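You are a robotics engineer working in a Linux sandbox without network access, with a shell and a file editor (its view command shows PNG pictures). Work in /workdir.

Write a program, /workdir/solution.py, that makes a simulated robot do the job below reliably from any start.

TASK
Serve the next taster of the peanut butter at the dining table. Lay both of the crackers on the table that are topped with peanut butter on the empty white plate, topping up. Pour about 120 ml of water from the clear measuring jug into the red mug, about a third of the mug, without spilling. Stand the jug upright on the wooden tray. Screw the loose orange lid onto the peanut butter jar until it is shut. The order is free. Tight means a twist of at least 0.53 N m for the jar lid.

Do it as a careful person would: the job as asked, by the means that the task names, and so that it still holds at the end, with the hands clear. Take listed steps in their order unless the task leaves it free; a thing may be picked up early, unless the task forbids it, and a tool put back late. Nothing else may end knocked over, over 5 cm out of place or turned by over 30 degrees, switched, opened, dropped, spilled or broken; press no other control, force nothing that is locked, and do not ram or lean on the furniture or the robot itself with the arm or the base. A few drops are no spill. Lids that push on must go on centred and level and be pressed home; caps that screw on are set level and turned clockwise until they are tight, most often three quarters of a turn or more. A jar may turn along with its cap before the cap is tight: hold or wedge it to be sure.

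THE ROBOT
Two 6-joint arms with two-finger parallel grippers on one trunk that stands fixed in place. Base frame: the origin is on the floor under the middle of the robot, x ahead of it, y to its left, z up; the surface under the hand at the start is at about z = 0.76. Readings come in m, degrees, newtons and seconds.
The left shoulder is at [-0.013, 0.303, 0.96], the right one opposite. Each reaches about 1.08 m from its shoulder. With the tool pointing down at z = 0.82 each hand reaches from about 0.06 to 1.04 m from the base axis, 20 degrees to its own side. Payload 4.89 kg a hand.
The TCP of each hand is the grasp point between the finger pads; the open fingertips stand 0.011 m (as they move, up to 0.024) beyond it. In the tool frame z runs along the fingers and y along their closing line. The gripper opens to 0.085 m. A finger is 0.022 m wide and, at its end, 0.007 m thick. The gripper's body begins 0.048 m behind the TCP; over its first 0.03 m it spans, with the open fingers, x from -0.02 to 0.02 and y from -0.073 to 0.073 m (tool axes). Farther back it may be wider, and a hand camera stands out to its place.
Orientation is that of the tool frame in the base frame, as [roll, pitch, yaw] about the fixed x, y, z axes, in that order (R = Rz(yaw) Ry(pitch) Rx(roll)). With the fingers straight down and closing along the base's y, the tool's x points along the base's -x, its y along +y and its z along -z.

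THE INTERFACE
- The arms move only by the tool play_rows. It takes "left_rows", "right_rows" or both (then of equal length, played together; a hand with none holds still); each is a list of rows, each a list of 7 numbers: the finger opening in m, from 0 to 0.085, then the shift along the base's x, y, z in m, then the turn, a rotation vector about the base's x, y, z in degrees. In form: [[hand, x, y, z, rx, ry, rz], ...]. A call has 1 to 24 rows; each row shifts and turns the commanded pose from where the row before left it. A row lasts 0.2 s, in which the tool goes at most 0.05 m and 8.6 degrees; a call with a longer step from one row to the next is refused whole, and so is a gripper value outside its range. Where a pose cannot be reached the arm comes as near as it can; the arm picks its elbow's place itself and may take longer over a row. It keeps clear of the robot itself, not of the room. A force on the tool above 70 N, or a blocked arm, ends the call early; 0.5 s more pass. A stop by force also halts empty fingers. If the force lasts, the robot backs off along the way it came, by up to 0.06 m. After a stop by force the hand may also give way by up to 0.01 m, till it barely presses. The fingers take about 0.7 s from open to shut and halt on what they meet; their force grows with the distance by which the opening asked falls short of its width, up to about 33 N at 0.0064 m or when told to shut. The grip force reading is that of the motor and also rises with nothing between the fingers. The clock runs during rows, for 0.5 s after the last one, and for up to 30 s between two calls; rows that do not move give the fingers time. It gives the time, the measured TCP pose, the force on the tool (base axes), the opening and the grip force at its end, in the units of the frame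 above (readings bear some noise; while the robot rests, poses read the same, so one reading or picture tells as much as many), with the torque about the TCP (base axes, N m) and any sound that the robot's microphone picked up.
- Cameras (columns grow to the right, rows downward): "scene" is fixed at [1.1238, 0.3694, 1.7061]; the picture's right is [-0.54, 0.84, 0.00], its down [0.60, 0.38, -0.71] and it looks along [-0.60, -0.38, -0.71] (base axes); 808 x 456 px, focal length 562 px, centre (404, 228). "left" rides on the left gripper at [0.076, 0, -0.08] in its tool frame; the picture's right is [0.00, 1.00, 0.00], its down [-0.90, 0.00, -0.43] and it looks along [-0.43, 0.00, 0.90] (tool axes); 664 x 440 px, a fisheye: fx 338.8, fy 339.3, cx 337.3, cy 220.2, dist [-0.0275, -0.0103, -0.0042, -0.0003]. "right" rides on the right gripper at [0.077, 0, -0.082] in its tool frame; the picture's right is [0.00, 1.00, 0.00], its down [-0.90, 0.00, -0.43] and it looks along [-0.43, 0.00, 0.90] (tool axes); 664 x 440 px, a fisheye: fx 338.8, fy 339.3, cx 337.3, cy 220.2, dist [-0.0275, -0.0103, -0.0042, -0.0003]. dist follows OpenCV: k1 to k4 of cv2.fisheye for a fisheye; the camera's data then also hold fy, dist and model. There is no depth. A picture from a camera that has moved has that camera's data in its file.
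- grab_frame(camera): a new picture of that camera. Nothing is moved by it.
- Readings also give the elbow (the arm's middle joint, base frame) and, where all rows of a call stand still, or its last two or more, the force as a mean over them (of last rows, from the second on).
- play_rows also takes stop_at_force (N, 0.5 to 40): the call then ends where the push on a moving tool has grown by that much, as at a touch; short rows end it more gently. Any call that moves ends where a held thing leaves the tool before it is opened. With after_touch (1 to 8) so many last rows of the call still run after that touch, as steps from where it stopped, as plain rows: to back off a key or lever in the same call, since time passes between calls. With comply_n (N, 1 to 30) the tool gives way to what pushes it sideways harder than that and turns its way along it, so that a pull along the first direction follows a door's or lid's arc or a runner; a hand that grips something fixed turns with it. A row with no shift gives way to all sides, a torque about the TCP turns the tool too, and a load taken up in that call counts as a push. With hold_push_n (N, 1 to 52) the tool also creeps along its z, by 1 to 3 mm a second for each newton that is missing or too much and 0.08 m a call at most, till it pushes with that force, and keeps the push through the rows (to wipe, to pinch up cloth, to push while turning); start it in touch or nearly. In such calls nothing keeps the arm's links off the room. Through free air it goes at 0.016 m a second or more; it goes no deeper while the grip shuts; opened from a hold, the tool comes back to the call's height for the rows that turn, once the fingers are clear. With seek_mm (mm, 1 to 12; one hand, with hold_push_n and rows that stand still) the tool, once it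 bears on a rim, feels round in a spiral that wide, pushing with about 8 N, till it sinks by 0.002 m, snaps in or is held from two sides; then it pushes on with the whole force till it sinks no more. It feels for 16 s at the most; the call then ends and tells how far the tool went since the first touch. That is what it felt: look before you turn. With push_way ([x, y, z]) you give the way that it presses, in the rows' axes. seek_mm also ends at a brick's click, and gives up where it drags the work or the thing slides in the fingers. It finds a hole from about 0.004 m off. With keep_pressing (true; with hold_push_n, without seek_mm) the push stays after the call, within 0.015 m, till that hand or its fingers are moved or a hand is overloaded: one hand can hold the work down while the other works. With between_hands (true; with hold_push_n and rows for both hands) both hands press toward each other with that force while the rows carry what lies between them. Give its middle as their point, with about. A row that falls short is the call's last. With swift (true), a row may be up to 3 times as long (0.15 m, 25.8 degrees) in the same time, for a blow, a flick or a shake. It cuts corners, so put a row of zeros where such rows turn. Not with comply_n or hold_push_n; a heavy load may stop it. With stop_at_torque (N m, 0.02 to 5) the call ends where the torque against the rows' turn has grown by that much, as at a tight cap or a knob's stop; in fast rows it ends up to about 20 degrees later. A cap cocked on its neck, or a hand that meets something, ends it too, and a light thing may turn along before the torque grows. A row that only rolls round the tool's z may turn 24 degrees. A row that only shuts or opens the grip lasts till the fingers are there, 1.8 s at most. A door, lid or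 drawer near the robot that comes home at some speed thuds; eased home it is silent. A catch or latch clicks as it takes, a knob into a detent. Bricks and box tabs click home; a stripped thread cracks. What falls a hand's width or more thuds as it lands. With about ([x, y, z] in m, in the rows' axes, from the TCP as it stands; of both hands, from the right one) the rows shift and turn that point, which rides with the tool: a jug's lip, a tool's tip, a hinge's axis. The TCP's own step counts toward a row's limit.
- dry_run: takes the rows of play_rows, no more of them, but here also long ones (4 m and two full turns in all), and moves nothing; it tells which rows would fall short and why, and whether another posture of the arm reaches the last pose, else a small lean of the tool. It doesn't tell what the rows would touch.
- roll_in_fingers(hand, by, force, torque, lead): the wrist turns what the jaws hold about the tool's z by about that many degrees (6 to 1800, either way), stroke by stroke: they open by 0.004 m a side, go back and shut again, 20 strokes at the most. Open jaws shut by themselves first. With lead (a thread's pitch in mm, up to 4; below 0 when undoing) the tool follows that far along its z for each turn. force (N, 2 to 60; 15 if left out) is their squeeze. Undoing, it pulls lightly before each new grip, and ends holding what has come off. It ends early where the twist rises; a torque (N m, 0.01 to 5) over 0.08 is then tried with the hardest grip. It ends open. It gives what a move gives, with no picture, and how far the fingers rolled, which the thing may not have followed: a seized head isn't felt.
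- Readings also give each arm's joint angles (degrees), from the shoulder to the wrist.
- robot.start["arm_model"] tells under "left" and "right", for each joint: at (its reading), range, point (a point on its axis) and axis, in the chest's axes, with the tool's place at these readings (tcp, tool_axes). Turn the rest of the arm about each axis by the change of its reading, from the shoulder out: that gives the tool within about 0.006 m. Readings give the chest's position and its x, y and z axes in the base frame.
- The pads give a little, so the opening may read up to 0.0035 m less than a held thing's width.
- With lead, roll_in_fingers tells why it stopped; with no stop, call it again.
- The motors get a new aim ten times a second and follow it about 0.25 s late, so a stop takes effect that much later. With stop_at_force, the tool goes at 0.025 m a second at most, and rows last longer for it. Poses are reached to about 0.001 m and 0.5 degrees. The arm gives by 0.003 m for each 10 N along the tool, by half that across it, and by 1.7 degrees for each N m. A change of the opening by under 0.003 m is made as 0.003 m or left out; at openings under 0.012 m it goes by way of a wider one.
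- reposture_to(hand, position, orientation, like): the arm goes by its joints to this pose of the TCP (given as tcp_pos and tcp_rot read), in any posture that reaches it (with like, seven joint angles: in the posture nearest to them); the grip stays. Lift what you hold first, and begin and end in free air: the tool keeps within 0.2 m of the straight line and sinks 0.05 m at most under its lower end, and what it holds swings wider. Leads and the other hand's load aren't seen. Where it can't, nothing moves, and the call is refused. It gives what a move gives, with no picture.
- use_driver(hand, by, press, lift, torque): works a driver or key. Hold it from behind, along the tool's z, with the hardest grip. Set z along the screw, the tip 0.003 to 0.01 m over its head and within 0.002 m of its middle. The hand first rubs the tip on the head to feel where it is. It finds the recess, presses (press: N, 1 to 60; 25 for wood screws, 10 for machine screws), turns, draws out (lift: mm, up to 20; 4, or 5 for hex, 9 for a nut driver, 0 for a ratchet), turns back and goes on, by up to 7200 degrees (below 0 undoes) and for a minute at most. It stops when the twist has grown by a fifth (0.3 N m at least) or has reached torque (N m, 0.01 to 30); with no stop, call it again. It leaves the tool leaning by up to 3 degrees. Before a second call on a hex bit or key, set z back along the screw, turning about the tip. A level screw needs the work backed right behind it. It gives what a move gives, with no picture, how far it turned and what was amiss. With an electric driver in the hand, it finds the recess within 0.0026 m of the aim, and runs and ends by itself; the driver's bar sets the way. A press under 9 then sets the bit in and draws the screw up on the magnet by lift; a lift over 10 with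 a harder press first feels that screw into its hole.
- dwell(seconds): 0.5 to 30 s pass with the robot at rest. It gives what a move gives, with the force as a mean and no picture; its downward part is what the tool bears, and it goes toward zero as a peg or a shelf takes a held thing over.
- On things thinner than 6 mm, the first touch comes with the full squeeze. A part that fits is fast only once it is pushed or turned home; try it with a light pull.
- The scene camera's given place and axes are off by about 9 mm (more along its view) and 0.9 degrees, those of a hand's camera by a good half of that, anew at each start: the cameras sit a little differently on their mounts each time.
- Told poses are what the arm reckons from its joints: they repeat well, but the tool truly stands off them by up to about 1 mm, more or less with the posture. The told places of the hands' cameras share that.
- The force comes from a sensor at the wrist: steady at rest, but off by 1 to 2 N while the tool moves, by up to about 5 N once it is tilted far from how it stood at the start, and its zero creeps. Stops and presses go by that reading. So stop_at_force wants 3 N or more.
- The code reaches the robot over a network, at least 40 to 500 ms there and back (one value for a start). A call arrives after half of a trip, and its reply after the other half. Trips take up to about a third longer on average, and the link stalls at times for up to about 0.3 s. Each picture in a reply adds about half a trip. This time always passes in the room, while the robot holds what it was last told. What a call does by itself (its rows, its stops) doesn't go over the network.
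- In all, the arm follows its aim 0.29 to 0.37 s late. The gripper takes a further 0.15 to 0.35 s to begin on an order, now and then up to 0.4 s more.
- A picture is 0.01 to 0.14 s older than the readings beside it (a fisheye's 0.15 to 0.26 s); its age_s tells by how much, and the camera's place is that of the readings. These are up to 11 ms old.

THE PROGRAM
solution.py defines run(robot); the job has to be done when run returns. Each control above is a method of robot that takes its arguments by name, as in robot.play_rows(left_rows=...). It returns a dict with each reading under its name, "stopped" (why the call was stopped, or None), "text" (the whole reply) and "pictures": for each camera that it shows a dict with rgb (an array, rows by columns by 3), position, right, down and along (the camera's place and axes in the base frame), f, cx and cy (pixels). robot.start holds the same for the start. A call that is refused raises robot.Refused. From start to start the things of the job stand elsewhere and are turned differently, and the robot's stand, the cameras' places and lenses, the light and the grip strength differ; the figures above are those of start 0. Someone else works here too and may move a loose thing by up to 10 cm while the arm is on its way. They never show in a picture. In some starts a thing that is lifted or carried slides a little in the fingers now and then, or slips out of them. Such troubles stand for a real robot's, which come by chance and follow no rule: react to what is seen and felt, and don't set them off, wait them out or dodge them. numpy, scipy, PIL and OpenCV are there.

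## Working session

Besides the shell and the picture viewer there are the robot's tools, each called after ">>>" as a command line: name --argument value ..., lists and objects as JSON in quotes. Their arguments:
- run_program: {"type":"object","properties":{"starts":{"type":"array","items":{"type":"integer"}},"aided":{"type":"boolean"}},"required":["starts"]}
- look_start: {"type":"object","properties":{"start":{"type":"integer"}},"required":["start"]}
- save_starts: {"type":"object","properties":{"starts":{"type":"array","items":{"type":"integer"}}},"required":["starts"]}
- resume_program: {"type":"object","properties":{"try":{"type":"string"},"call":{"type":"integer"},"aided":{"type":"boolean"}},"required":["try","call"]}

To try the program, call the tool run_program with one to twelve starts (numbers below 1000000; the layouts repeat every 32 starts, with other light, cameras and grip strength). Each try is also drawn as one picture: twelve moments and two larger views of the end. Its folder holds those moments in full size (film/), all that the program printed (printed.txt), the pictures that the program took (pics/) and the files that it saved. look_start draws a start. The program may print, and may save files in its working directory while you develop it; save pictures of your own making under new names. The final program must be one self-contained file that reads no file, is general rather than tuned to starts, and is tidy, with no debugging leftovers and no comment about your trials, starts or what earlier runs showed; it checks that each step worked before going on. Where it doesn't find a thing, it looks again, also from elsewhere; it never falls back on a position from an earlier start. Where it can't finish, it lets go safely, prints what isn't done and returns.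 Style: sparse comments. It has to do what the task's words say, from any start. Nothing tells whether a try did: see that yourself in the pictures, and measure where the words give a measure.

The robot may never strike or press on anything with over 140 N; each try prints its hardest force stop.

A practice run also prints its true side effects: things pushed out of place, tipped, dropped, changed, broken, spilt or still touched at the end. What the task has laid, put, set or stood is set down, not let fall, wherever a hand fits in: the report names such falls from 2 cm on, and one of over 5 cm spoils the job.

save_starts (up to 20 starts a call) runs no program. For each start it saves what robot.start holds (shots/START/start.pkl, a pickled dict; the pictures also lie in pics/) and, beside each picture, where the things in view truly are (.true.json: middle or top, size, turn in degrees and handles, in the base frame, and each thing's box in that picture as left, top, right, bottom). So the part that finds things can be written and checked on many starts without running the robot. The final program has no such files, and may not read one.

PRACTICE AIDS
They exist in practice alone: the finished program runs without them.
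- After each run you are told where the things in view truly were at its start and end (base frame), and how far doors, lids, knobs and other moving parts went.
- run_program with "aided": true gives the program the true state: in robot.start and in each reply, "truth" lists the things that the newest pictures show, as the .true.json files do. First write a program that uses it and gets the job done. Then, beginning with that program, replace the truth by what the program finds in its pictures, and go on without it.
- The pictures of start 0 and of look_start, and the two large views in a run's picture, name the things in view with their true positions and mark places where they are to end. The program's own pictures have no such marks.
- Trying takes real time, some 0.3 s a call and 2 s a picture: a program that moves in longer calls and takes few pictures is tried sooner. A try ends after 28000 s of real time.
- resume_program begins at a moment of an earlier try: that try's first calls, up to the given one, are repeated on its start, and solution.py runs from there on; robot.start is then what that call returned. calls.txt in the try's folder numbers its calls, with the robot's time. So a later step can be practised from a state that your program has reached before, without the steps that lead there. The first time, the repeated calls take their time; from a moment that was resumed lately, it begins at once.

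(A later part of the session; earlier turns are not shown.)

```bash
cd /workdir && cat src/40_table.py
```

```text
# ---------------------------------------------------------------- handling

# Lookouts and resting places of the hands: x, y, height over the table, yaw of the camera.
SURVEY = {
    "right": [(0.76, -0.36, 0.42, 180), (0.55, -0.42, 0.42, 180), (0.6, -0.35, 0.28, 270), (0.36, -0.22, 0.4, 180),
              (0.68, -0.1, 0.34, 150), (0.6, -0.22, 0.2, 70)],
    "left": [(0.38, 0.4, 0.42, 180), (0.56, 0.3, 0.36, 90), (0.56, 0.05, 0.2, 20), (0.36, 0.05, 0.4, 180),
             (0.4, -0.12, 0.3, 265), (0.62, -0.02, 0.32, 190)],
}
REST = {"right": (0.62, -0.42, 0.44, 180), "left": (0.42, 0.42, 0.46, 180)}
CLOTH = {"right": (0.3, 0.92, -0.58, 0.15), "left": (0.22, 0.85, -0.4, 0.35)}
WANTED = {Cruet: 1, Jug: 1, Mug: 1, Tray: 1, Jar: 1, Lid: 1, Plate: 1, Cracker: 2}
BARE = (0.3, 0.56, -0.43, 0.2)      # only things of the job stand here
STAND = [(-4.83, 0.0, 5.0, TABLE + 0.04), (0.0, 0.0, 0.08, 2.0)]     # the robot's platform and mast


def lookout(entry):
    return overhead(entry[:2], *entry[2:])


def highest(ratings):
    return max((rating for rating in ratings if rating is not None), default=None)


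def best(options, rate, what):
    """The option that rates highest; a rating of None rules it out."""
    rated = [(rating, option) for option in options if (rating := rate(option)) is not None]
    if not rated:
        raise OutOfReach(f"there is no way to {what}")
    return max(rated, key=lambda pair: pair[0])[1]


class Table:
    """What is known about the table, and the ways to look at, take and set down its things."""

    def __init__(self, robot):
        readings = dict(robot.start)
        self.left, self.right = Hand(robot, "left", readings), Hand(robot, "right", readings)
        self.things = []

    def other(self, hand):
        return self.left if hand is self.right else self.right

    # Moving

    def gap(self, hand, angles, opening=None, load=(), skip=()):
        """How near the hand comes to anything at these joint angles."""
        skip = (*skip, self.left.load, self.right.load)
        posts = STAND + [post for thing in self.things if thing not in skip for post in thing.posts]
        balls = np.vstack([hand.chain.balls(q, opening or hand.opening, load) for q in angles])
        return min(clearance(balls, posts), separation(balls, self.other(hand).balls))

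    def comfort(self, hand, way, near, **about):
        """Rates the close poses `near`, reached by `way`, by room and ease; None rules them out."""
        lead = hand.plan([*way, near[0]])
        angles = lead and hand.chain.trace(near, lead[-1])
        if not angles or (gap := self.gap(hand, angles, **about)) < -0.004:
            return None
        margin = min(hand.chain.margin(q) for q in angles)
        return 1000 * min(gap, 0.03) + 0.4 * min(margin, 25) - 0.02 * np.abs(angles[0] - hand.joints).max()

    def way(self, hand, goal):
        """The gap left on the way up, across and down to a pose, and that way. A load stays as low as is safe."""
        start, other = hand.pose, self.other(hand).balls
        lowest, room = (hand.grasp.position[2] + hand.load.lift, hand.load.slack) if hand.load else (0.12, 0.01)
        outward = heading(azimuth_of((start.position + goal.position) / 2 - hand.chain.points[0]))
        choice = -1.0, []
        for bow, height in product((0, 0.12), np.arange(lowest, 0.45, 0.01)):
            up, over = (pose.raised(max(height - pose.height, 0)) for pose in (start, goal))
            bend = [Pose((up.position + over.position) / 2 + bow * outward, up.rotation)] if bow else []
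            rise = hand.plan([up])
            across = rise and hand.plan([*bend, over], rise[-1])
            descent = across and hand.plan([goal], across[-1])
            if descent:
                ends = np.vstack([hand.chain.balls(q, hand.opening, hand.burden) for q in rise[1:] + descent])
                gap = min(self.gap(hand, across, load=hand.burden), separation(ends, other))
                if gap > choice[0] + 0.001:
                    choice = gap, [up] * int(up.height > start.height + 0.003) + bend + [over] * int(over.height > goal.height + 0.003)
                if gap > room:
                    break
        return choice

    def go(self, hand, goal, still=1):
        """Goes to a pose over whatever is in the way."""
        pace = hand.load.pace if hand.load else 1.0
        if apart(hand.pose.position, goal.position) > 0.02 or Line(hand.pose, goal).steps(1, 10) > 1:
            gap, way = self.way(hand, goal)
            if gap < -0.004:
                raise OutOfReach(f"the {hand.side} arm has no clear way to {np.round(goal.position, 2)}")
            for pose in way:
                hand.move(pose, pace, still=0)
        hand.move(goal, pace, still)

    def resting(self, hand):
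        return Line(hand.pose, lookout(REST[hand.side])).steps(0.03, 10) < 1

    def rest(self, hand):
        if not self.resting(hand):
            self.go(hand, lookout(REST[hand.side]), still=0)

    def employ(self, hand):
        """Gets the other arm out of this one's way."""
        self.rest(self.other(hand))
        return hand

    # Looking

    def looks(self, hand, poses):
        """Views from those of the poses that the hand can get to."""
        views = []
        for pose in poses:
            with suppress(OutOfReach):
                self.go(hand, pose, still=0)
                views.append(hand.look())
        return views

    def survey(self, hand, shift):
        self.employ(hand)
        views = self.looks(hand, [lookout(np.add(entry, [shift, shift, 0, 500 * shift])) for entry in SURVEY[hand.side]])
        hand.mount = calibrate(views, CLOTH[hand.side])
        return views

    def known(self, kind):
        return [thing for thing in self.things if isinstance(thing, kind)]

    def explore(self):
        """Finds everything; what is missed is sought again from other lookouts."""
        for shift, doubt in ((0, 1), (0.04, 1), (-0.04, 0.8), (0.02, 0.6)):
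            views = self.survey(self.right, shift) + self.survey(self.left, shift)
            for kind, count in WANTED.items():
                if not self.known(kind) and len(found := kind.find(views, kind.zone, count, doubt=doubt)) == count:
                    self.things += found
            missing = [kind.name for kind in WANTED if not self.known(kind)]
            if not missing:
                return None
        return "not found: " + ", ".join(missing)

    def update(self, thing, views, reach=0.13):
        """Finds a thing again near where it was; returns how far off that was, or None."""
        twins = [twin.position for twin in self.things if twin is not thing and twin.name == thing.name]

        def belief(seen):
            return seen.rating - 1.5 * min(apart(seen.position, thing.position), 0.1)

        seen = max(thing.find(views, around(thing.position, reach), 2, twins), key=belief, default=None)
        if seen is None or (len(views) == 1 and belief(seen) < thing.sure):
            return None
        off = apart(seen.position, thing.position)
        vars(thing).update(vars(seen), yaw=seen.yaw if thing.period else thing.yaw)
        return off

    def search(self, hand, thing):
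        """Looks for a thing from high up, ever farther from where it was."""
        views, yaw = [], hand.yaw
        homeward = unit(at_height(hand.chain.points[0], 0) - thing.position)
        for turned, aside, reach in ((0, 0.06, 0.15), (70, 0.16, 0.2), (-70, 0.06, 0.25), (180, 0.12, 0.35), (120, 0.06, 0.6)):
            height = max(0.28 + 0.5 * thing.top, 0.75 * reach)
            views += self.looks(hand, [overhead(thing.position + aside * homeward, height, yaw + turned)])
            if views and self.update(thing, views, reach) is not None:
                return
        raise Trouble(f"the {thing.name} is no longer to be seen")

    def confirm(self, hand, thing):
        """Whether a thing is about where it was believed to be; if not, it is found anew."""
        off = self.update(thing, [hand.look()])
        if off is None:
            self.search(hand, thing)
        return off is not None and off < 0.012

    def settle(self, hand, thing, viewpoint):
        """Goes to viewpoint() until the thing is seen from there where it was expected."""
        for _ in range(4):
            self.go(hand, viewpoint(), still=0)
            if self.confirm(hand, thing):
                return
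        raise Trouble(f"the {thing.name} could not be pinned down")

    def gauge(self, hand, vessel):
        """Looks into a vessel from four sides; returns the millilitres in it, or None."""
        for _ in range(3):
            self.settle(hand, vessel, lambda: overhead(vessel.position, 0.225, 190))
            views = self.looks(hand, [overhead(vessel.position, 0.225, yaw) for yaw in (280, 190, 100, 10)])
            if vessel.outline.match(views[-1:], *vessel.pose) > vessel.sure:
                return vessel.fit(views).water(views)
        raise Trouble(f"the {vessel.name} could not be measured")

    def check_hold(self, hand, *others, leeway=0.0):
        """Corrects the grasp if the load slid by more than the leeway; the other hand's fresh view may help."""
        thing, tool, held = hand.load, hand.pose, hand.grasp.inverse
        views = [view.soft for view in (hand.look(steady=bool(others)), *others)]

        def slid(x):
            R = turn(x[2:].T)
            return Pose(np.stack([x[0], 0 * x[0], x[1]], -1) + R @ held.position, R @ held.rotation)

        def score(x):
            position, rotation = slid(x)
            match = thing.held.match(views, tool.position + position @ tool.rotation.T, tool.rotation @ rotation)
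            return match - 0.02 * np.linalg.norm(x.T / thing.play, axis=-1)

        seen = slid(summit(score, np.outer(thing.play, [-1, 1])))
        moved = thing.hull @ (seen.rotation - held.rotation).T + seen.position - held.position
        if np.linalg.norm(moved, axis=1).max() > leeway:
            hand.grasp = seen.inverse

    # Taking and setting down

    def choose_grasp(self, hand, thing, then=None):
        """The roomiest grasp; then(grasp, hover) rates what is to be done with it."""
        skip = [thing] + ([] if thing.on_cloth else self.known(Plate))

        def rate(grasp):
            tool = thing.pose @ grasp
            hover = tool.backed(thing.hover)
            here = self.comfort(hand, [], [hover, tool.backed(0.04), tool], opening=thing.opening, skip=skip)
            later = 0.0 if here is None or then is None else then(grasp, hover)
            if here is not None and later is not None:
                lean = np.linalg.norm(swing_and_yaw(grasp.rotation)[0])
                return here + later - 0.3 * lean - 60 * abs(tool.rotation[2, 1])

        return best(thing.grasps(), rate, f"take the {thing.name} with the {hand.side} hand")

    def reach_for(self, hand, thing, then=None):
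        """Goes to the hover over a thing; returns the grasp."""
        self.employ(hand)
        if not thing.rating:
            self.search(hand, thing)
        if thing.on_cloth:
            self.settle(hand, thing, lambda: (thing.pose @ self.choose_grasp(hand, thing, then)).backed(thing.hover))
        grasp = self.choose_grasp(hand, thing, then)
        self.go(hand, (thing.pose @ grasp).backed(thing.hover), still=0)
        return grasp

    def take(self, hand, thing, then=None):
        self.seize(hand, thing, self.reach_for(hand, thing, then))

    def seize(self, hand, thing, grasp):
        """From the hover: goes in, shuts the fingers and lifts."""
        pose, tool = thing.pose, thing.pose @ grasp
        hand.grip(thing.opening)
        unladen = hand.read("force")[2]
        thing.enter(hand, tool)
        thing.rating = 0.0
        width = hand.grip(thing.squeeze)
        if abs(width - thing.span) > 0.004 or width < thing.squeeze + 0.001:
            raise Trouble(f"the {thing.name} is not squarely between the fingers")
        hand.load, hand.grasp = thing, thing.hanging(grasp)
        hand.move((pose @ hand.grasp).raised(hand.pose.height - tool.height + thing.lift), pace=0.2)
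        if thing.weight:
            hand.wait()
            if unladen - hand.read("force")[2] < 0.4 * thing.weight or abs(hand.width - thing.span) > 0.003:
                hand.feel(thing.lift, 4)
                hand.release()
                raise Trouble(f"the {thing.name} slid in the fingers")

    def set_down(self, hand, pose, rim=0.0):
        """Lowers the load until it stands at about this pose, lets go and draws back."""
        thing, tool = hand.load, pose @ hand.grasp
        drop = max(thing.slack, rim) + 0.01
        self.go(hand, tool.raised(drop))
        if not hand.feel(drop + 0.025, thing.touch):
            raise Trouble(f"nothing was felt under the {thing.name}")
        early = hand.pose.height - tool.height
        if early > max(thing.slack, 0.01):
            hand.grasp = hand.grasp.raised(thing.slack / 2)
            hand.move(hand.pose.raised(0.03), pace=0.2)
            raise Trouble(f"the {thing.name} met something too soon")
        thing.leave(hand, tool)

    def free_place(self, thing, near, rate):
        """A bare spot for a thing, about as near as can be."""
        posts = STAND + [post for other in self.things if other is not thing for post in other.posts]

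        def rating(place):
            room = clearance([(*place, thing.radius)], posts)
            if room > 0.02 and (extra := rate(place)) is not None:
                return 1000 * min(room, 0.075) - 60 * apart(place, near) + extra

        places = sorted(Grid(BARE, 0.04).points(0).reshape(-1, 3), key=lambda place: apart(place, near))
        return best(places[:60], rating, f"set the {thing.name} down")

    def put_aside(self, hand, near):
        thing = hand.load
        yaws = thing.yaw + np.arange(0, 360, 30)

        def rate(place, yaw):
            tool = standing(place, yaw) @ hand.grasp
            rating = self.comfort(hand, [], [tool.raised(0.05), tool, tool.backed(thing.hover)])
            return rating and rating - 0.1 * abs(wrap(yaw - thing.yaw))

        place = self.free_place(thing, near, lambda place: 0 if any(rate(place, yaw) for yaw in yaws) else None)
        self.set_down(hand, standing(place, best(yaws, lambda yaw: rate(place, yaw), f"set the {thing.name} down")))

    def bring_to(self, hand, thing):
        """The other hand passes on what this one cannot take where it is."""
        try:
            self.choose_grasp(self.employ(hand), thing)
        except OutOfReach:
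            self.take(self.other(hand), thing)
            self.put_aside(self.other(hand), (0.42, -0.1))

    def withdraw(self, hand):
        """Brings an empty hand away from whatever it is round."""
        narrow = hand.width < 0.04
        if hand.opening < 0.06:
            hand.release(0.02 if narrow else min(hand.width + 0.017, OPEN))
        hand.move(hand.pose.backed(0.06 if narrow else 0.03), pace=0.3, still=0)
        hand.move(hand.pose.raised(np.clip(0.2 - hand.pose.height, 0.01, 0.11)), pace=0.5, still=0)

    def recover(self):
        """After a trouble: both hands come free, and what they carry is set down."""
        left, right = self.left, self.right
        loaded = [(hand, hand.load.position) for hand in (right, left) if hand.load]
        if not self.resting(left):
            if not left.load:
                self.withdraw(left)
            self.rest(left)
        if not right.load and not self.resting(right):
            self.withdraw(right)
        position, rotation = right.pose
        if rotation[2, 2] > 0:
            right.move(Pose(position, frame(heading(azimuth_of(rotation[:, 2]) + 20, -30), UP)), pace=0.6, still=0)
        for hand, place in loaded:
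            self.put_aside(self.employ(hand), place)

    def finish(self):
        for hand in (self.right, self.left):
            if hand.load:
                hand.feel(hand.pose.height, hand.load.touch)
                hand.load.leave(hand, hand.pose)
            self.rest(hand)
```

```bash
cd /workdir && cat src/10_core.py
```

```text
"""Serve the peanut butter taster: pour the water, lay the crackers, shut the jar.

Lengths are in metres and angles in degrees, in the robot's base frame.
"""
from contextlib import suppress
from copy import copy
from functools import cached_property
from itertools import product
from typing import NamedTuple

import cv2
import numpy as np
from scipy import ndimage
from scipy.optimize import differential_evolution, least_squares, minimize
from scipy.spatial.transform import Rotation

TABLE = 0.76
UP = np.array([0.0, 0.0, 1.0])
OPEN = 0.085
WRIST = 0.055       # its radius


class Trouble(Exception):
    """A step did not work."""


class OutOfReach(Trouble):
    """An arm has no way to do what it should."""


# ---------------------------------------------------------------- geometry

def turn(vector):
    return Rotation.from_rotvec(vector, degrees=True).as_matrix()


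def turn_vector(R):
    return Rotation.from_matrix(R).as_rotvec(degrees=True)


def unit(v):
    return np.asarray(v, float) / np.linalg.norm(v)


def heading(azimuth, elevation=0.0):
    a, e = np.radians(azimuth), np.radians(elevation)
    return np.stack([np.cos(a) * np.cos(e), np.sin(a) * np.cos(e), np.sin(e) + 0 * a], -1)


def azimuth_of(v):
    return np.degrees(np.arctan2(v[1], v[0]))


def wrap(angle, period=360):
    return (angle + period / 2) % period - period / 2


def apart(a, b):
    return np.hypot(a[0] - b[0], a[1] - b[1])


def at_height(p, height):
    return np.array([p[0], p[1], TABLE + height])


def frame(z, x):
    z = unit(z)
    x = unit(x - z * np.dot(x, z))
    return np.column_stack([x, np.cross(z, x), z])


def downward(yaw, lean=0.0):
    """Fingers down, camera toward yaw, leant about the closing line."""
    return frame(-UP, heading(yaw)) @ turn([0, lean, 0])


def swing_and_yaw(R):
    """Splits an orientation into a yaw and a swing from straight down, given in the yawed axes."""
    axis = np.cross(-UP, R[:, 2])
    sine = np.linalg.norm(axis)
    swing = axis / max(sine, 1e-9) * np.degrees(np.arctan2(sine, -R[2, 2]))
    yaw = azimuth_of(turn(-swing) @ R[:, 0])
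    return swing @ turn(yaw * UP), yaw


class Pose(NamedTuple):
    position: np.ndarray
    rotation: np.ndarray

    def __matmul__(self, other):
        return Pose(self.position + self.rotation @ other.position, self.rotation @ other.rotation)

    @property
    def inverse(self):
        return Pose(-self.position @ self.rotation, self.rotation.T)

    @property
    def height(self):
        return self.position[2] - TABLE

    def raised(self, by):
        return Pose(self.position + by * UP, self.rotation)

    def backed(self, by):
        return Pose(self.position - by * self.rotation[:, 2], self.rotation)


def standing(place, yaw=0.0, height=0.0):
    return Pose(at_height(place, height), turn(yaw * UP))


def overhead(place, height, yaw):
    return Pose(at_height(place, height), downward(yaw))


class Line:
    """A straight way between two poses; calling it with 0..1 gives a pose."""

    def __init__(self, start, goal, far_round=False):
        self.start, self.shift = start[0], goal[0] - start[0]
        self.swing, self.yaw = swing_and_yaw(start[1])
        swing, yaw = swing_and_yaw(goal[1])
        self.tip, self.spin = swing - self.swing, wrap(yaw - self.yaw)
        if far_round:
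            self.spin -= np.copysign(360, self.spin)

    def __call__(self, s):
        return Pose(self.start + s * self.shift,
                    turn((self.yaw + s * self.spin) * UP) @ turn(self.swing + s * self.tip) @ downward(0))

    def steps(self, shift, angle):
        return max(np.linalg.norm(self.shift) / shift,
                   (np.linalg.norm(self.tip) + abs(self.spin)) / angle, 0.01)


def clearance(balls, posts):
    """Least gap between balls (x, y, z, radius) and upright posts (x, y, radius, top)."""
    b, p = np.asarray(balls)[:, None], np.asarray(posts)[None]
    side = np.linalg.norm(b[..., :2] - p[..., :2], axis=-1) - p[..., 2]
    above = b[..., 2] - p[..., 3]
    gap = np.where((side > 0) & (above > 0), np.hypot(side, above), np.maximum(side, above))
    return (gap - b[..., 3]).min()


def separation(balls, others):
    """Least gap between the balls of two arms, with the extra room that the robot keeps round its wrists."""
    a, b = (np.where(abs(part[:, 3] - WRIST) < 0.007, part[:, 3] + 0.018, part[:, 3]) for part in (balls, others))
    return (np.linalg.norm(balls[:, None, :3] - others[:, :3], axis=-1) - a[:, None] - b).min()


# ---------------------------------------------------------------- arms

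class Chain:
    """Kinematics of one arm."""
    JOINTS = [0, 1, 3, 4, 5, 6]

    def __init__(self, model, chest):
        self.rest, self.limits, self.points, self.axes = (
            np.array(model[key], float)[self.JOINTS] for key in ("at", "range", "point", "axis"))
        self.points += chest
        self.axes /= np.linalg.norm(self.axes, axis=1, keepdims=True)
        self.tcp = np.array(model["tcp"]) + chest
        self.tool = Rotation.from_matrix(np.array(model["tool_axes"]).T).as_matrix()

    def forward(self, q):
        R, t, points, axes = np.eye(3), np.zeros(3), [], []
        for point, axis, step in zip(self.points, self.axes, turn(self.axes * (q - self.rest)[:, None])):
            points.append(R @ point + t)
            axes.append(R @ axis)
            t, R = t + R @ (point - step @ point), R @ step
        return R @ self.tcp + t, R @ self.tool, np.array(points), np.array(axes)

    def inverse(self, pose, q):
        for _ in range(25):
            p, R, points, axes = self.forward(q)
            error = np.r_[pose[0] - p, 0.3 * np.radians(turn_vector(pose[1] @ R.T))]
            if np.linalg.norm(error) < 3e-4:
                return q
            J = np.vstack([np.cross(axes, p - points).T, 0.3 * axes.T])
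            step = np.degrees(np.linalg.solve(J.T @ J + 1e-5 * np.eye(6), J.T @ error))
            q = q + step * min(1, 20 / np.abs(step).max())
        return None

    def margin(self, q):
        """Degrees to the nearest joint stop or to the stretched or folded elbow."""
        fold = 148 if q[3] > 230 else min(141 + 0.28 * max(q[3] - 90, 0), 158)
        return min((q - self.limits[:, 0]).min(), (self.limits[:, 1] - q).min(), q[2] - 10, fold - q[2])

    def trace(self, poses, q):
        """The joint angles at each of these close poses, or None if one is out of reach."""
        angles = []
        for pose in poses:
            before, q = q, self.inverse(pose, q)
            if (q is None or self.margin(q) < 1.5 or np.abs(q - before).max() > 45
                    or apart(pose[0], self.points[0]) < 0.25):
                return None
            angles.append(q)
        return angles

    def route(self, q, goal):
        """The straight way from joint angles q to a pose and the angles along it, or None."""
        start = self.forward(q)[:2]
        for far_round in (False, True):
            line = Line(start, goal, far_round)
            count = int(np.ceil(line.steps(0.04, 13)))
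            angles = self.trace([line((i + 1) / count) for i in range(count)], q)
            if angles:
                return line, angles
        return None

    def balls(self, q, opening, load=()):
        """The forearm, wrist, camera and fingers as balls, with those of a load in the tool's frame."""
        p, R, points, _ = self.forward(q)
        y = opening / 2
        half = [(0.006, y + 0.003, 0.009, 0.006), (-0.006, y + 0.003, 0.009, 0.006),
                (0, y + 0.006, -0.012, 0.012), (0, y + 0.014, -0.036, 0.018), (0, 0.053, -0.065, 0.023)]
        hand = np.array(half + [(a, -b, c, r) for a, b, c, r in half] + [
            (0, 0, -0.08, 0.032), (0, 0, -0.125, 0.045), (0, 0, -0.18, 0.045), (0, 0, -0.242, WRIST),
            (0.078, 0, -0.092, 0.03), *load])
        hand[:, :3] = p + hand[:, :3] @ R.T
        forearm = [np.r_[points[3] + s * (points[2] - points[3]), WRIST] for s in (0, 0.25, 0.5)]
        return np.vstack([hand, forearm, np.r_[points[4], 0.06]])

    def upper_balls(self, q):
        """The base, upper arm and elbow."""
        _, _, (base, shoulder, elbow, wrist, *_), _ = self.forward(q)
        middles = [at_height(base, 0.1), at_height(base, 0.2), *np.linspace(shoulder, elbow, 5), (3 * elbow + wrist) / 4]
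        return np.array([(*middle, 0.085) for middle in middles])


class Hand:
    """One arm with its gripper and camera. Both hands share the latest readings."""

    def __init__(self, robot, side, readings):
        self.robot, self.side, self.readings = robot, side, readings
        self.chain = Chain(robot.start["arm_model"][side], np.array(robot.start["chest position"]))
        self.opening = OPEN
        self.mount = np.zeros(6)
        self.load = None    # the thing that is carried
        self.grasp = None   # the tool's pose in that thing's frame

    def read(self, name):
        return np.array(self.readings[f"{self.side}_{name}"], float)

    @property
    def pose(self):
        return Pose(self.read("tcp_pos"), Rotation.from_euler("xyz", self.read("tcp_rot"), degrees=True).as_matrix())

    @property
    def yaw(self):
        return swing_and_yaw(self.pose.rotation)[1]

    @property
    def joints(self):
        return self.read("joint angles")[Chain.JOINTS]

    @property
    def width(self):
        return float(self.read("grip_width"))

    @property
    def burden(self):
        return self.load.balls(self.grasp) if self.load else ()

    @property
    def balls(self):
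        """What the other arm has to keep out of."""
        return np.vstack([self.chain.balls(self.joints, self.opening, self.burden), self.chain.upper_balls(self.joints)])

    def plan(self, poses, q=None):
        """The joint angles all along the straight ways through these poses, or None."""
        angles = [self.joints if q is None else q]
        for pose in poses:
            route = self.chain.route(angles[-1], pose)
            if route is None:
                return None
            angles += route[1]
        return angles[1:]

    def note(self, reply):
        self.readings.update(reply)
        if self.load:
            self.load.stand(self.pose @ self.grasp.inverse)

    def play(self, rows, **options):
        """Returns whether the touch or twist that was asked for stopped the rows."""
        rows = [[float(v) for v in row] for row in rows]
        reply = self.robot.play_rows(**{f"{self.side}_rows": rows}, **options)
        self.note(reply)
        self.opening = rows[-1][0]
        why = reply["stopped"]
        if self.load and ((why and "left the tool" in why) or self.width < self.load.squeeze + 0.001):
            lost, self.load = self.load, None
            raise Trouble(f"the {lost.name} slipped out of the {self.side} hand")
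        if why and "asked" not in why and "seek_mm" not in options:
            raise Trouble(why)
        if not why and any("out of reach" in key for key in reply):
            raise Trouble(f"the {self.side} arm fell short")
        return bool(why)

    def sweep(self, way, steps, still=1, **options):
        """Follows way(0..1) in about so many rows, easing in and out."""
        calls = int(np.ceil(steps / 19))
        p, R = self.pose
        for call in range(calls):
            count = int(np.ceil(steps / calls)) + 2
            speed = np.minimum(np.minimum(np.arange(1, count + 1), np.arange(count, 0, -1)), 3)
            rows = []
            for s in (call + np.cumsum(speed) / speed.sum()) / calls:
                p1, R1 = way(s)
                rows.append([self.opening, *(p1 - p), *turn_vector(R1 @ R.T)])
                p, R = p1, R1
            if call == calls - 1:
                rows += [[self.opening] + [0] * 6] * still
            if self.play(rows, **options):
                return True
        return False

    def move(self, goal, pace=1.0, still=1, **options):
        route = self.chain.route(self.joints, goal)
        if route is None:
            raise OutOfReach(f"the {self.side} arm cannot reach {np.round(goal.position, 2)}")
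        line = Line(self.pose, goal, far_round=abs(route[0].spin - Line(self.pose, goal).spin) > 180)
        return self.sweep(line, line.steps(0.045 * pace, 8 * pace), still, **options)

    def approach(self, goal):
        """The last stretch to a grasp, on which nothing may be touched."""
        if self.move(goal, pace=0.2, stop_at_force=8):
            raise Trouble(f"the {self.side} fingers met something")

    def feel(self, depth, force, way=-UP):
        """Creeps on until something is touched; returns whether it was."""
        count = int(np.clip(np.ceil(depth / 0.003), 1, 24))
        return self.play([[self.opening, *(way * depth / count), 0, 0, 0]] * count, stop_at_force=force)

    def grip(self, opening):
        self.play([[opening] + [0] * 6] * 3)
        return self.width

    def release(self, opening=OPEN):
        self.load = None
        self.grip(opening)

    def wait(self, seconds=0.5):
        self.note(self.robot.dwell(seconds=seconds))

    def look(self, steady=False):
        if not steady:
            self.wait()
        return View(self.robot.grab_frame(camera=self.side)["pictures"][self.side], self.mount)
```

```bash
cd /workdir && cat src/30_find.py
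```

```text
# ---------------------------------------------------------------- things

def around(place, reach):
    return place[0] - reach, place[0] + reach, place[1] - reach, place[1] + reach


class Thing:
    """Something on the table; its position is the middle of its foot.

    Each kind has a radius and a top, the zone in which it is sought, a rating of places that is
    believed from `sure` on, and an outline. Those that are carried also have grasps, the openings
    with which they are taken and held, their span between the fingers, the way back to a hover,
    a lift at which they travel, and a slack by which they may come to hang lower. Those that are
    watched in the hand have an outline when held and the play of a slide: along the tool's x and z,
    then about its axes.
    """
    period = 0          # the turn after which it looks the same, 0 if round
    cell = 0.002
    opening, squeeze, touch, weight = OPEN, 0.0, 4.5, 0.0
    pace, lift, slack = 0.6, 0.03, 0.01

    def __init__(self, position, rating=0.0):
        self.position, self.yaw, self.rating = position, 0.0, rating
        self.ground = Pose(np.zeros(3), np.eye(3))      # the rise and tilt of what it rests on

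    @property
    def pose(self):
        return Pose(self.position + self.ground.position, self.ground.rotation @ turn(self.yaw * UP))

    @property
    def on_cloth(self):
        return self.ground.position[2] < 0.002

    @property
    def posts(self):
        return [(*self.position[:2], self.radius, self.pose.position[2] + self.top)]

    @property
    def hull(self):
        return circle(self.radius - 0.004, 0.004)[:-1:6]

    def balls(self, grasp):
        """Its hull in the frame of the tool that holds it."""
        return [(*point, 0.004) for point in (self.hull - grasp.position) @ grasp.rotation]

    @staticmethod
    def hanging(grasp):
        """The grasp once it is lifted."""
        return grasp

    def enter(self, hand, tool):
        """Brings the open fingers round it."""
        hand.approach(tool)

    def leave(self, hand, tool):
        hand.release(self.opening)
        hand.move(hand.pose.backed(self.hover), pace=0.4, still=0)

    @classmethod
    def find(cls, views, box, count=1, away_from=(), doubt=1.0):
        """The most likely things of this kind whose middles lie in the box."""
        pad = cls.radius + 0.035
        overlay = Overlay(views, np.add(box, [-pad, pad, -pad, pad]), cls.cell)
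        rating, x, y = cls.rate(overlay), overlay.grid.x, overlay.grid.y
        rating[(x < box[0]) | (x > box[1]) | (y < box[2]) | (y > box[3])] = 0
        for place in away_from:
            rating[np.hypot(x - place[0], y - place[1]) < cls.radius] = 0
        return [cls(place, value).fit(views) for value, place in overlay.peaks(rating, count, cls.radius)
                if value > doubt * cls.sure]

    def stand(self, pose):
        """Takes it to stand under this pose, where it has yet to be seen."""
        self.__init__(at_height(pose.position, 0))
        self.yaw = azimuth_of(pose.rotation[:, 0])

    def stands_in(self, views, reach, height=0.0):
        """Whether the views show it upright within so much of its place."""
        def match(x):
            return self.outline.match(views, *standing(x, x[2], height))

        starts = [np.r_[self.position[:2] + reach * np.array([a, b]), self.yaw]
                  for a in np.linspace(-1, 1, 9) for b in np.linspace(-1, 1, 9)]
        x = climb(match, max(starts, key=match), np.array([0.002, 0.002, 2.0]))
        return match(x) > self.sure and apart(x, self.position) < reach

    def fit(self, views):
        x = np.r_[self.position[:2], 0]
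        if self.period:
            yaws = np.arange(0, self.period, 2.0)
            x[2] = yaws[self.outline.match(views, self.position, turn(yaws[:, None] * UP)).argmax()]
        x = climb(lambda x: self.outline.match(views, *standing(x, x[2])), x, np.array([0.002, 0.002, 2.0]))
        self.position, self.yaw = at_height(x, 0), x[2] if self.period else 0.0
        return self


class Cracker(Thing):
    name, radius, top, period, cell = "cracker", 0.038, 0.016, 90, 0.0015
    zone, sure = (0.35, 0.9, -0.68, 0.0), 0.22
    squeeze, span, touch = 0.0508, 0.053, 3
    hover, lift, slack = 0.1, 0.008, 0.006
    edge = rectangle(0.053, 0.053, 0.003)
    outline = Outline(edge)

    @classmethod
    def rate(cls, overlay):
        square = np.max([overlay.edges(cls.edge, yaw) for yaw in range(0, 90, 6)], 0)
        topping = overlay.share(tan, 0.01, 0.015) - overlay.share(tan, 0.004, 0.036, 0.026)
        return square * ramp(topping, 0, 0.6)

    @staticmethod
    def grasps():
        """The lowest corners of the shut fingertips just reach the table."""
        for yaw in range(0, 360, 90):
            for lean in (0, -10, 10, -20, 20):
                R = downward(yaw, lean)
                tip = R @ [0, 0, 0.0206]
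                yield Pose(-tip + 0.011 * abs(R[2, 0]) * UP + 0.006 * np.sign(R[2, 0].round(3)) * heading(yaw), R)

    @property
    def tilt(self):
        return np.linalg.norm(turn_vector(self.ground.rotation))

    @property
    def opening(self):
        """On the plate's slope the fingers have to stay close to it."""
        return 0.06 if self.tilt > 6 else 0.072

    def study(self, views):
        """Finds how it lies, level or leaning on something; returns whether it was made out."""
        def pose(x):
            lean = turn(np.stack([x[3], x[4], 0 * x[3]], -1))
            return self.position + x[:3].T, lean @ turn(np.multiply.outer(x[5], UP))

        def match(x):
            return self.outline.match(views, *pose(x))

        bounds = [(-0.02, 0.02), (-0.02, 0.02), (0, 0.025), (-33, 33), (-33, 33), (-10, 100)]
        x = climb(match, summit(match, bounds, 40, 120), np.array([0.001] * 3 + [2] * 3))
        self.position, self.yaw, self.rating = at_height(self.position + x[:3], 0), x[5], match(x)
        self.ground = Pose(x[2] * UP, turn([x[3], x[4], 0]))
        return self.rating > self.sure

    def enter(self, hand, tool):
        """The open fingertips feel for the ground; as they shut they reach farther."""
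        normal, reach = self.pose.rotation[:, 2], 0.27 * (self.opening - self.span)
        hand.approach(Pose(tool.position + 0.008 * normal, tool.rotation))
        hand.feel(0.011 + reach, 3, -normal)
        rise = (hand.pose.position - tool.position) @ normal + reach
        hand.move(Pose(tool.position + rise * normal, tool.rotation))

    def leave(self, hand, tool):
        hand.release(0.064)
        hand.move(hand.pose.backed(self.hover), pace=0.4, still=0)


class Lid(Thing):
    name, radius, top = "lid", 0.0365, 0.018
    zone, sure = (0.3, 0.92, -0.55, 0.1), 0.4
    span, hover = 0.072, 0.1
    outline = Outline(circle(0.035, 0.018), circle(0.035, 0.003))
    held = Outline(circle(0.0353, 0.018, 100), circle(-0.0368, 0.017, 230), circle(0.0361, 0.0016, 100))
    play = (0.012, 0.012, 0.1, 12, 0.1)

    @staticmethod
    def rate(overlay):
        return overlay.edges(circle(0.0355, 0.018)) * ramp(overlay.share(tan, 0.018, 0.036, 0.031), 0.1, 0.45)

    def fit(self, views):
        super().fit(views)
        face = np.vstack([circle(r, self.top) for r in (0.022, 0.027)]) + self.position
        tints = np.vstack([tint[seen] for tint, seen in (view.sample(face, view.tint) for view in views)])
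        self.top_up = np.median(tints @ [1, 0, 3]) > 0.13     # orange, or else bright with glare
        return self

    @staticmethod
    def grasps():
        return (Pose(0.0195 * UP, downward(yaw)) for yaw in range(0, 360, 30))


class Jar(Thing):
    name, radius, top = "jar", 0.0365, 0.1
    zone, sure = (0.3, 0.98, -0.65, 0.05), 0.35
    span, hover, slack, weight = 0.0705, 0.1, 0.025, 3.5
    outline = Outline(circle(0.0317, 0.095), circle(0.0313, 0.084), circle(0.0348, 0.073))
    level = 0.061       # the height at which it is taken

    @staticmethod
    def rate(overlay):
        rings = (overlay.edges(circle(0.0317, 0.095)) + overlay.edges(circle(0.0348, 0.073))) / 2
        return rings * ramp(overlay.share(tan, 0.08, 0.022) - overlay.share(tan, 0.08, 0.07, 0.05), 0.1, 0.5)

    def grasps(self):
        return (Pose(self.level * UP, downward(yaw, lean)) for yaw in range(0, 360, 30) for lean in (0, -15, 15))


class ShutJar(Jar):
    level = 0.078
    outline = Outline(circle(0.036, 0.099))

    @staticmethod
    def rate(overlay):
        return overlay.edges(circle(0.036, 0.099)) * ramp(overlay.share(tan, 0.099, 0.035, 0.028), 0.15, 0.4)


class Plate(Thing):
    name, radius, top = "plate", 0.1, 0.02
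    zone, sure = (0.45, 0.87, -0.3, 0.2), 0.17
    floor = 0.006
    outline = Outline(circle(0.0995, 0.018))

    @staticmethod
    def rate(overlay):
        return overlay.edges(circle(0.0995, 0.018)) * ramp(overlay.share(tan, 0.015, 0.08), 0.4, 0.2)


class Tray(Thing):
    name, radius, top, period, cell = "tray", 0.2, 0.062, 180, 0.004
    zone, sure = (0.2, 0.62, 0.15, 0.62), 0.25
    floor = 0.0085
    edge = rectangle(0.335, 0.24, 0.045)
    outline = Outline(*(polygon([(-0.16, y), (0.16, y)], 0.042, closed=False) for y in (-0.124, -0.115, 0.115, 0.124)),
                      *(polygon([(x, -0.1), (x, 0.1)], 0.057, closed=False) for x in (-0.169, -0.16, 0.16, 0.169)))

    @property
    def posts(self):
        discs = [(x, 0, 0.135) for x in (-0.045, 0.045)] + [(x, y, 0.058) for x in (-0.13, 0.13) for y in (-0.085, 0.085)]
        return [(*(self.position + self.pose.rotation @ [x, y, 0])[:2], radius, TABLE + self.top) for x, y, radius in discs]

    @classmethod
    def rate(cls, overlay):
        sides = np.max([overlay.edges(cls.edge, yaw) for yaw in range(0, 180, 3)], 0)
        return sides * ramp(overlay.share(tan, 0.01, 0.1), 0.05, 0.3)


class Cruet(Thing):
    """The cruet stand marks the row of tall things at the table's end."""
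    name, radius = "cruet stand", 0.082
    zone, sure = (0.45, 0.95, -0.85, -0.45), 0.2
    outline = Outline(circle(0.08, 0.01))
    row = [(0, 0, 0.082, 0.14), (0, 0, 0.045, 0.235), (-0.04, -0.11, 0.06, 0.27), (-0.24, -0.05, 0.115, 0.17),
           (-0.24, -0.02, 0.06, 0.235), (-0.255, -0.16, 0.14, 0.415), (0.215, -0.06, 0.145, 0.37),
           (0.056, 0.964, 0.075, 0.1)]

    @property
    def posts(self):
        return np.add(self.row, [*self.position[:2], 0, TABLE]).tolist()

    @staticmethod
    def rate(overlay):
        dark = overlay.share(black, 0.01, 0.078, 0.06) - overlay.share(black, 0.01, 0.11, 0.09)
        return overlay.edges(circle(0.08, 0.01)) * ramp(dark, 0, 0.2)


class Vessel(Thing):
    """Its bore widens by `taper` from `base` at the table; the water shows as a step in `contrast`."""

    @classmethod
    def bore(cls, height):
        return cls.base + cls.taper * height

    def water(self, views):
        """The millilitres in it, from the water line on its wall."""
        levels, ways = np.arange(0.012, self.top - 0.015, 0.00025), heading(np.arange(0, 360, 3.0))
        line = self.position + levels[:, None, None] * UP + self.bore(levels)[:, None, None] * ways
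        total = count = 0
        for view in views:
            at_mouth = line + (view.position - line) * (TABLE + self.top - line[..., 2:]) / (view.position - line)[..., 2:]
            (outer, seen), (inner, _) = (view.sample(line + side * 0.001 * ways, view.tint) for side in (1, -1))
            seen &= np.linalg.norm((at_mouth - self.position)[..., :2], axis=-1) < self.bore(self.top) - 0.002
            total, count = total + (seen * np.tanh((outer - inner) @ self.contrast)).sum(1), count + seen.sum(1)
        step = ndimage.gaussian_filter1d(total / np.maximum(count, 25 * len(views) ** 0.6), 2)
        self.level, self.step = levels[step.argmax()], step.max()
        if step.max() < self.clear:
            return None
        return 1e6 * np.pi * (self.bore((self.level + self.floor) / 2) - 0.0003) ** 2 * (self.level - self.floor)


class Mug(Vessel):
    name, radius, top = "red mug", 0.075, 0.095
    zone, sure = (0.18, 0.65, -0.2, 0.35), 0.25
    base, taper, floor, contrast, clear = 0.032, 0.045, 0.006, np.array([0, 6, 6]), 0.2
    outline = Outline(circle(0.0375, 0.0935))

    @staticmethod
    def rate(overlay):
        colour = ramp(overlay.share(red, 0.07, 0.06, 0.036), 0.01, 0.05) * ramp(overlay.share(tan, 0.08, 0.022), 0.5, 0.3)
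        return overlay.edges(circle(0.0375, 0.0935)) * colour


class Jug(Vessel):
    """Its x axis points to the spout."""
    name, radius, top, period = "jug", 0.06, 0.145, 360
    zone, sure = (0.2, 0.62, -0.5, 0.1), 0.28
    opening, span, hover, pace, slack = 0.032, 0.01, 0.06, 0.4, 0.022
    base, taper, floor, contrast, clear = 0.0479, 0.068, 0.0035, np.array([4, 4, 0]), 0.15
    lip = np.array([0.0715, 0, 0.145])
    hull = np.vstack([circle(0.048, 0.004)[:-1:6], circle(0.056, 0.141)[:-1:6], [lip],
                      [(-0.099, y, z) for y in (-0.008, 0.008) for z in (0.03, 0.08)]])
    rim = circle(0.0585 + 0.012 * np.exp(-(np.arange(-180, 181, 5)[:, None] / 17) ** 2), 0.146)
    outline = Outline(rim, *(polygon([(-0.064, y), (-0.087, y)], 0.135, closed=False) for y in (-0.0112, 0.0112)))
    bow = np.vstack([np.linspace((-0.064, 0, 0.1364), (-0.08, 0, 0.1364), 10),
                     (-0.082, 0, 0.1229) + 0.0135 * heading(180, np.linspace(90, 15, 8))])
    held = Outline(rim, bow - (0, 0.0112, 0), bow + (0, 0.0112, 0))
    play = (0.01, 0.014, 6, 16, 14)

    @classmethod
    def rate(cls, overlay):
        water = np.max([overlay.edges(circle(cls.bore(h), h)) for h in np.arange(0.028, 0.11, 0.007)], 0)
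        return np.sqrt(np.maximum(water, 0) * np.maximum(overlay.edges(circle(0.0585, 0.146)), 0))

    @property
    def posts(self):
        return super().posts + [(*(self.position - 0.088 * heading(self.yaw))[:2], 0.018, TABLE + 0.138)]

    @staticmethod
    def grasps():
        """From either side, with one finger through the handle."""
        return (Pose(np.array([-0.0965, 0, 0.106]), frame(heading(side, -20), UP)).backed(-0.001) for side in (-90, 90))

    @staticmethod
    def pinches():
        """From above, with one finger inside the wall and the other behind the handle."""
        return (Pose(np.array([-0.079, 0, 0.116]), frame(heading(0, -86.5), heading(yaw))) for yaw in (90, -90))

    @staticmethod
    def hanging(grasp):
        """Its weight tips it forward a little."""
        return Pose(grasp.position, turn([0, -2.5, 0]) @ grasp.rotation)

    def enter(self, hand, tool):
        """The fingers half shut on the way in, so that their knuckles pass the wall."""
        hand.approach(tool.backed(0.013))
        hand.grip(0.018)
        hand.approach(tool.backed(-0.006))

    def leave(self, hand, tool):
        """If it hung low, the finger has to come down from under the handle's bow first."""
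        hand.release(0.02)
        hand.approach(Pose(at_height(hand.pose.position, tool.height - 0.002), hand.pose.rotation))
        hand.approach(hand.pose.backed(self.hover))

    @classmethod
    def keeps(cls, tilt):
        """The millilitres that stay in at a tilt."""
        x, z, t = np.arange(-0.06, 0.06, 5e-4)[:, None], np.arange(cls.floor, cls.top, 5e-4), np.radians(tilt)
        slices = 0.5 * np.sqrt(np.maximum(cls.bore(z) ** 2 - x ** 2, 0))
        head = 0.0055   # the water stands this high over the lip when the flow dies down
        return slices[(z - cls.lip[2]) * np.cos(t) - (x - cls.lip[0]) * np.sin(t) < head].sum()

    @classmethod
    def tilt_for(cls, millilitres):
        tilts = np.arange(88.0, 5, -1)
        return np.interp(millilitres, [cls.keeps(tilt) for tilt in tilts], tilts)
```

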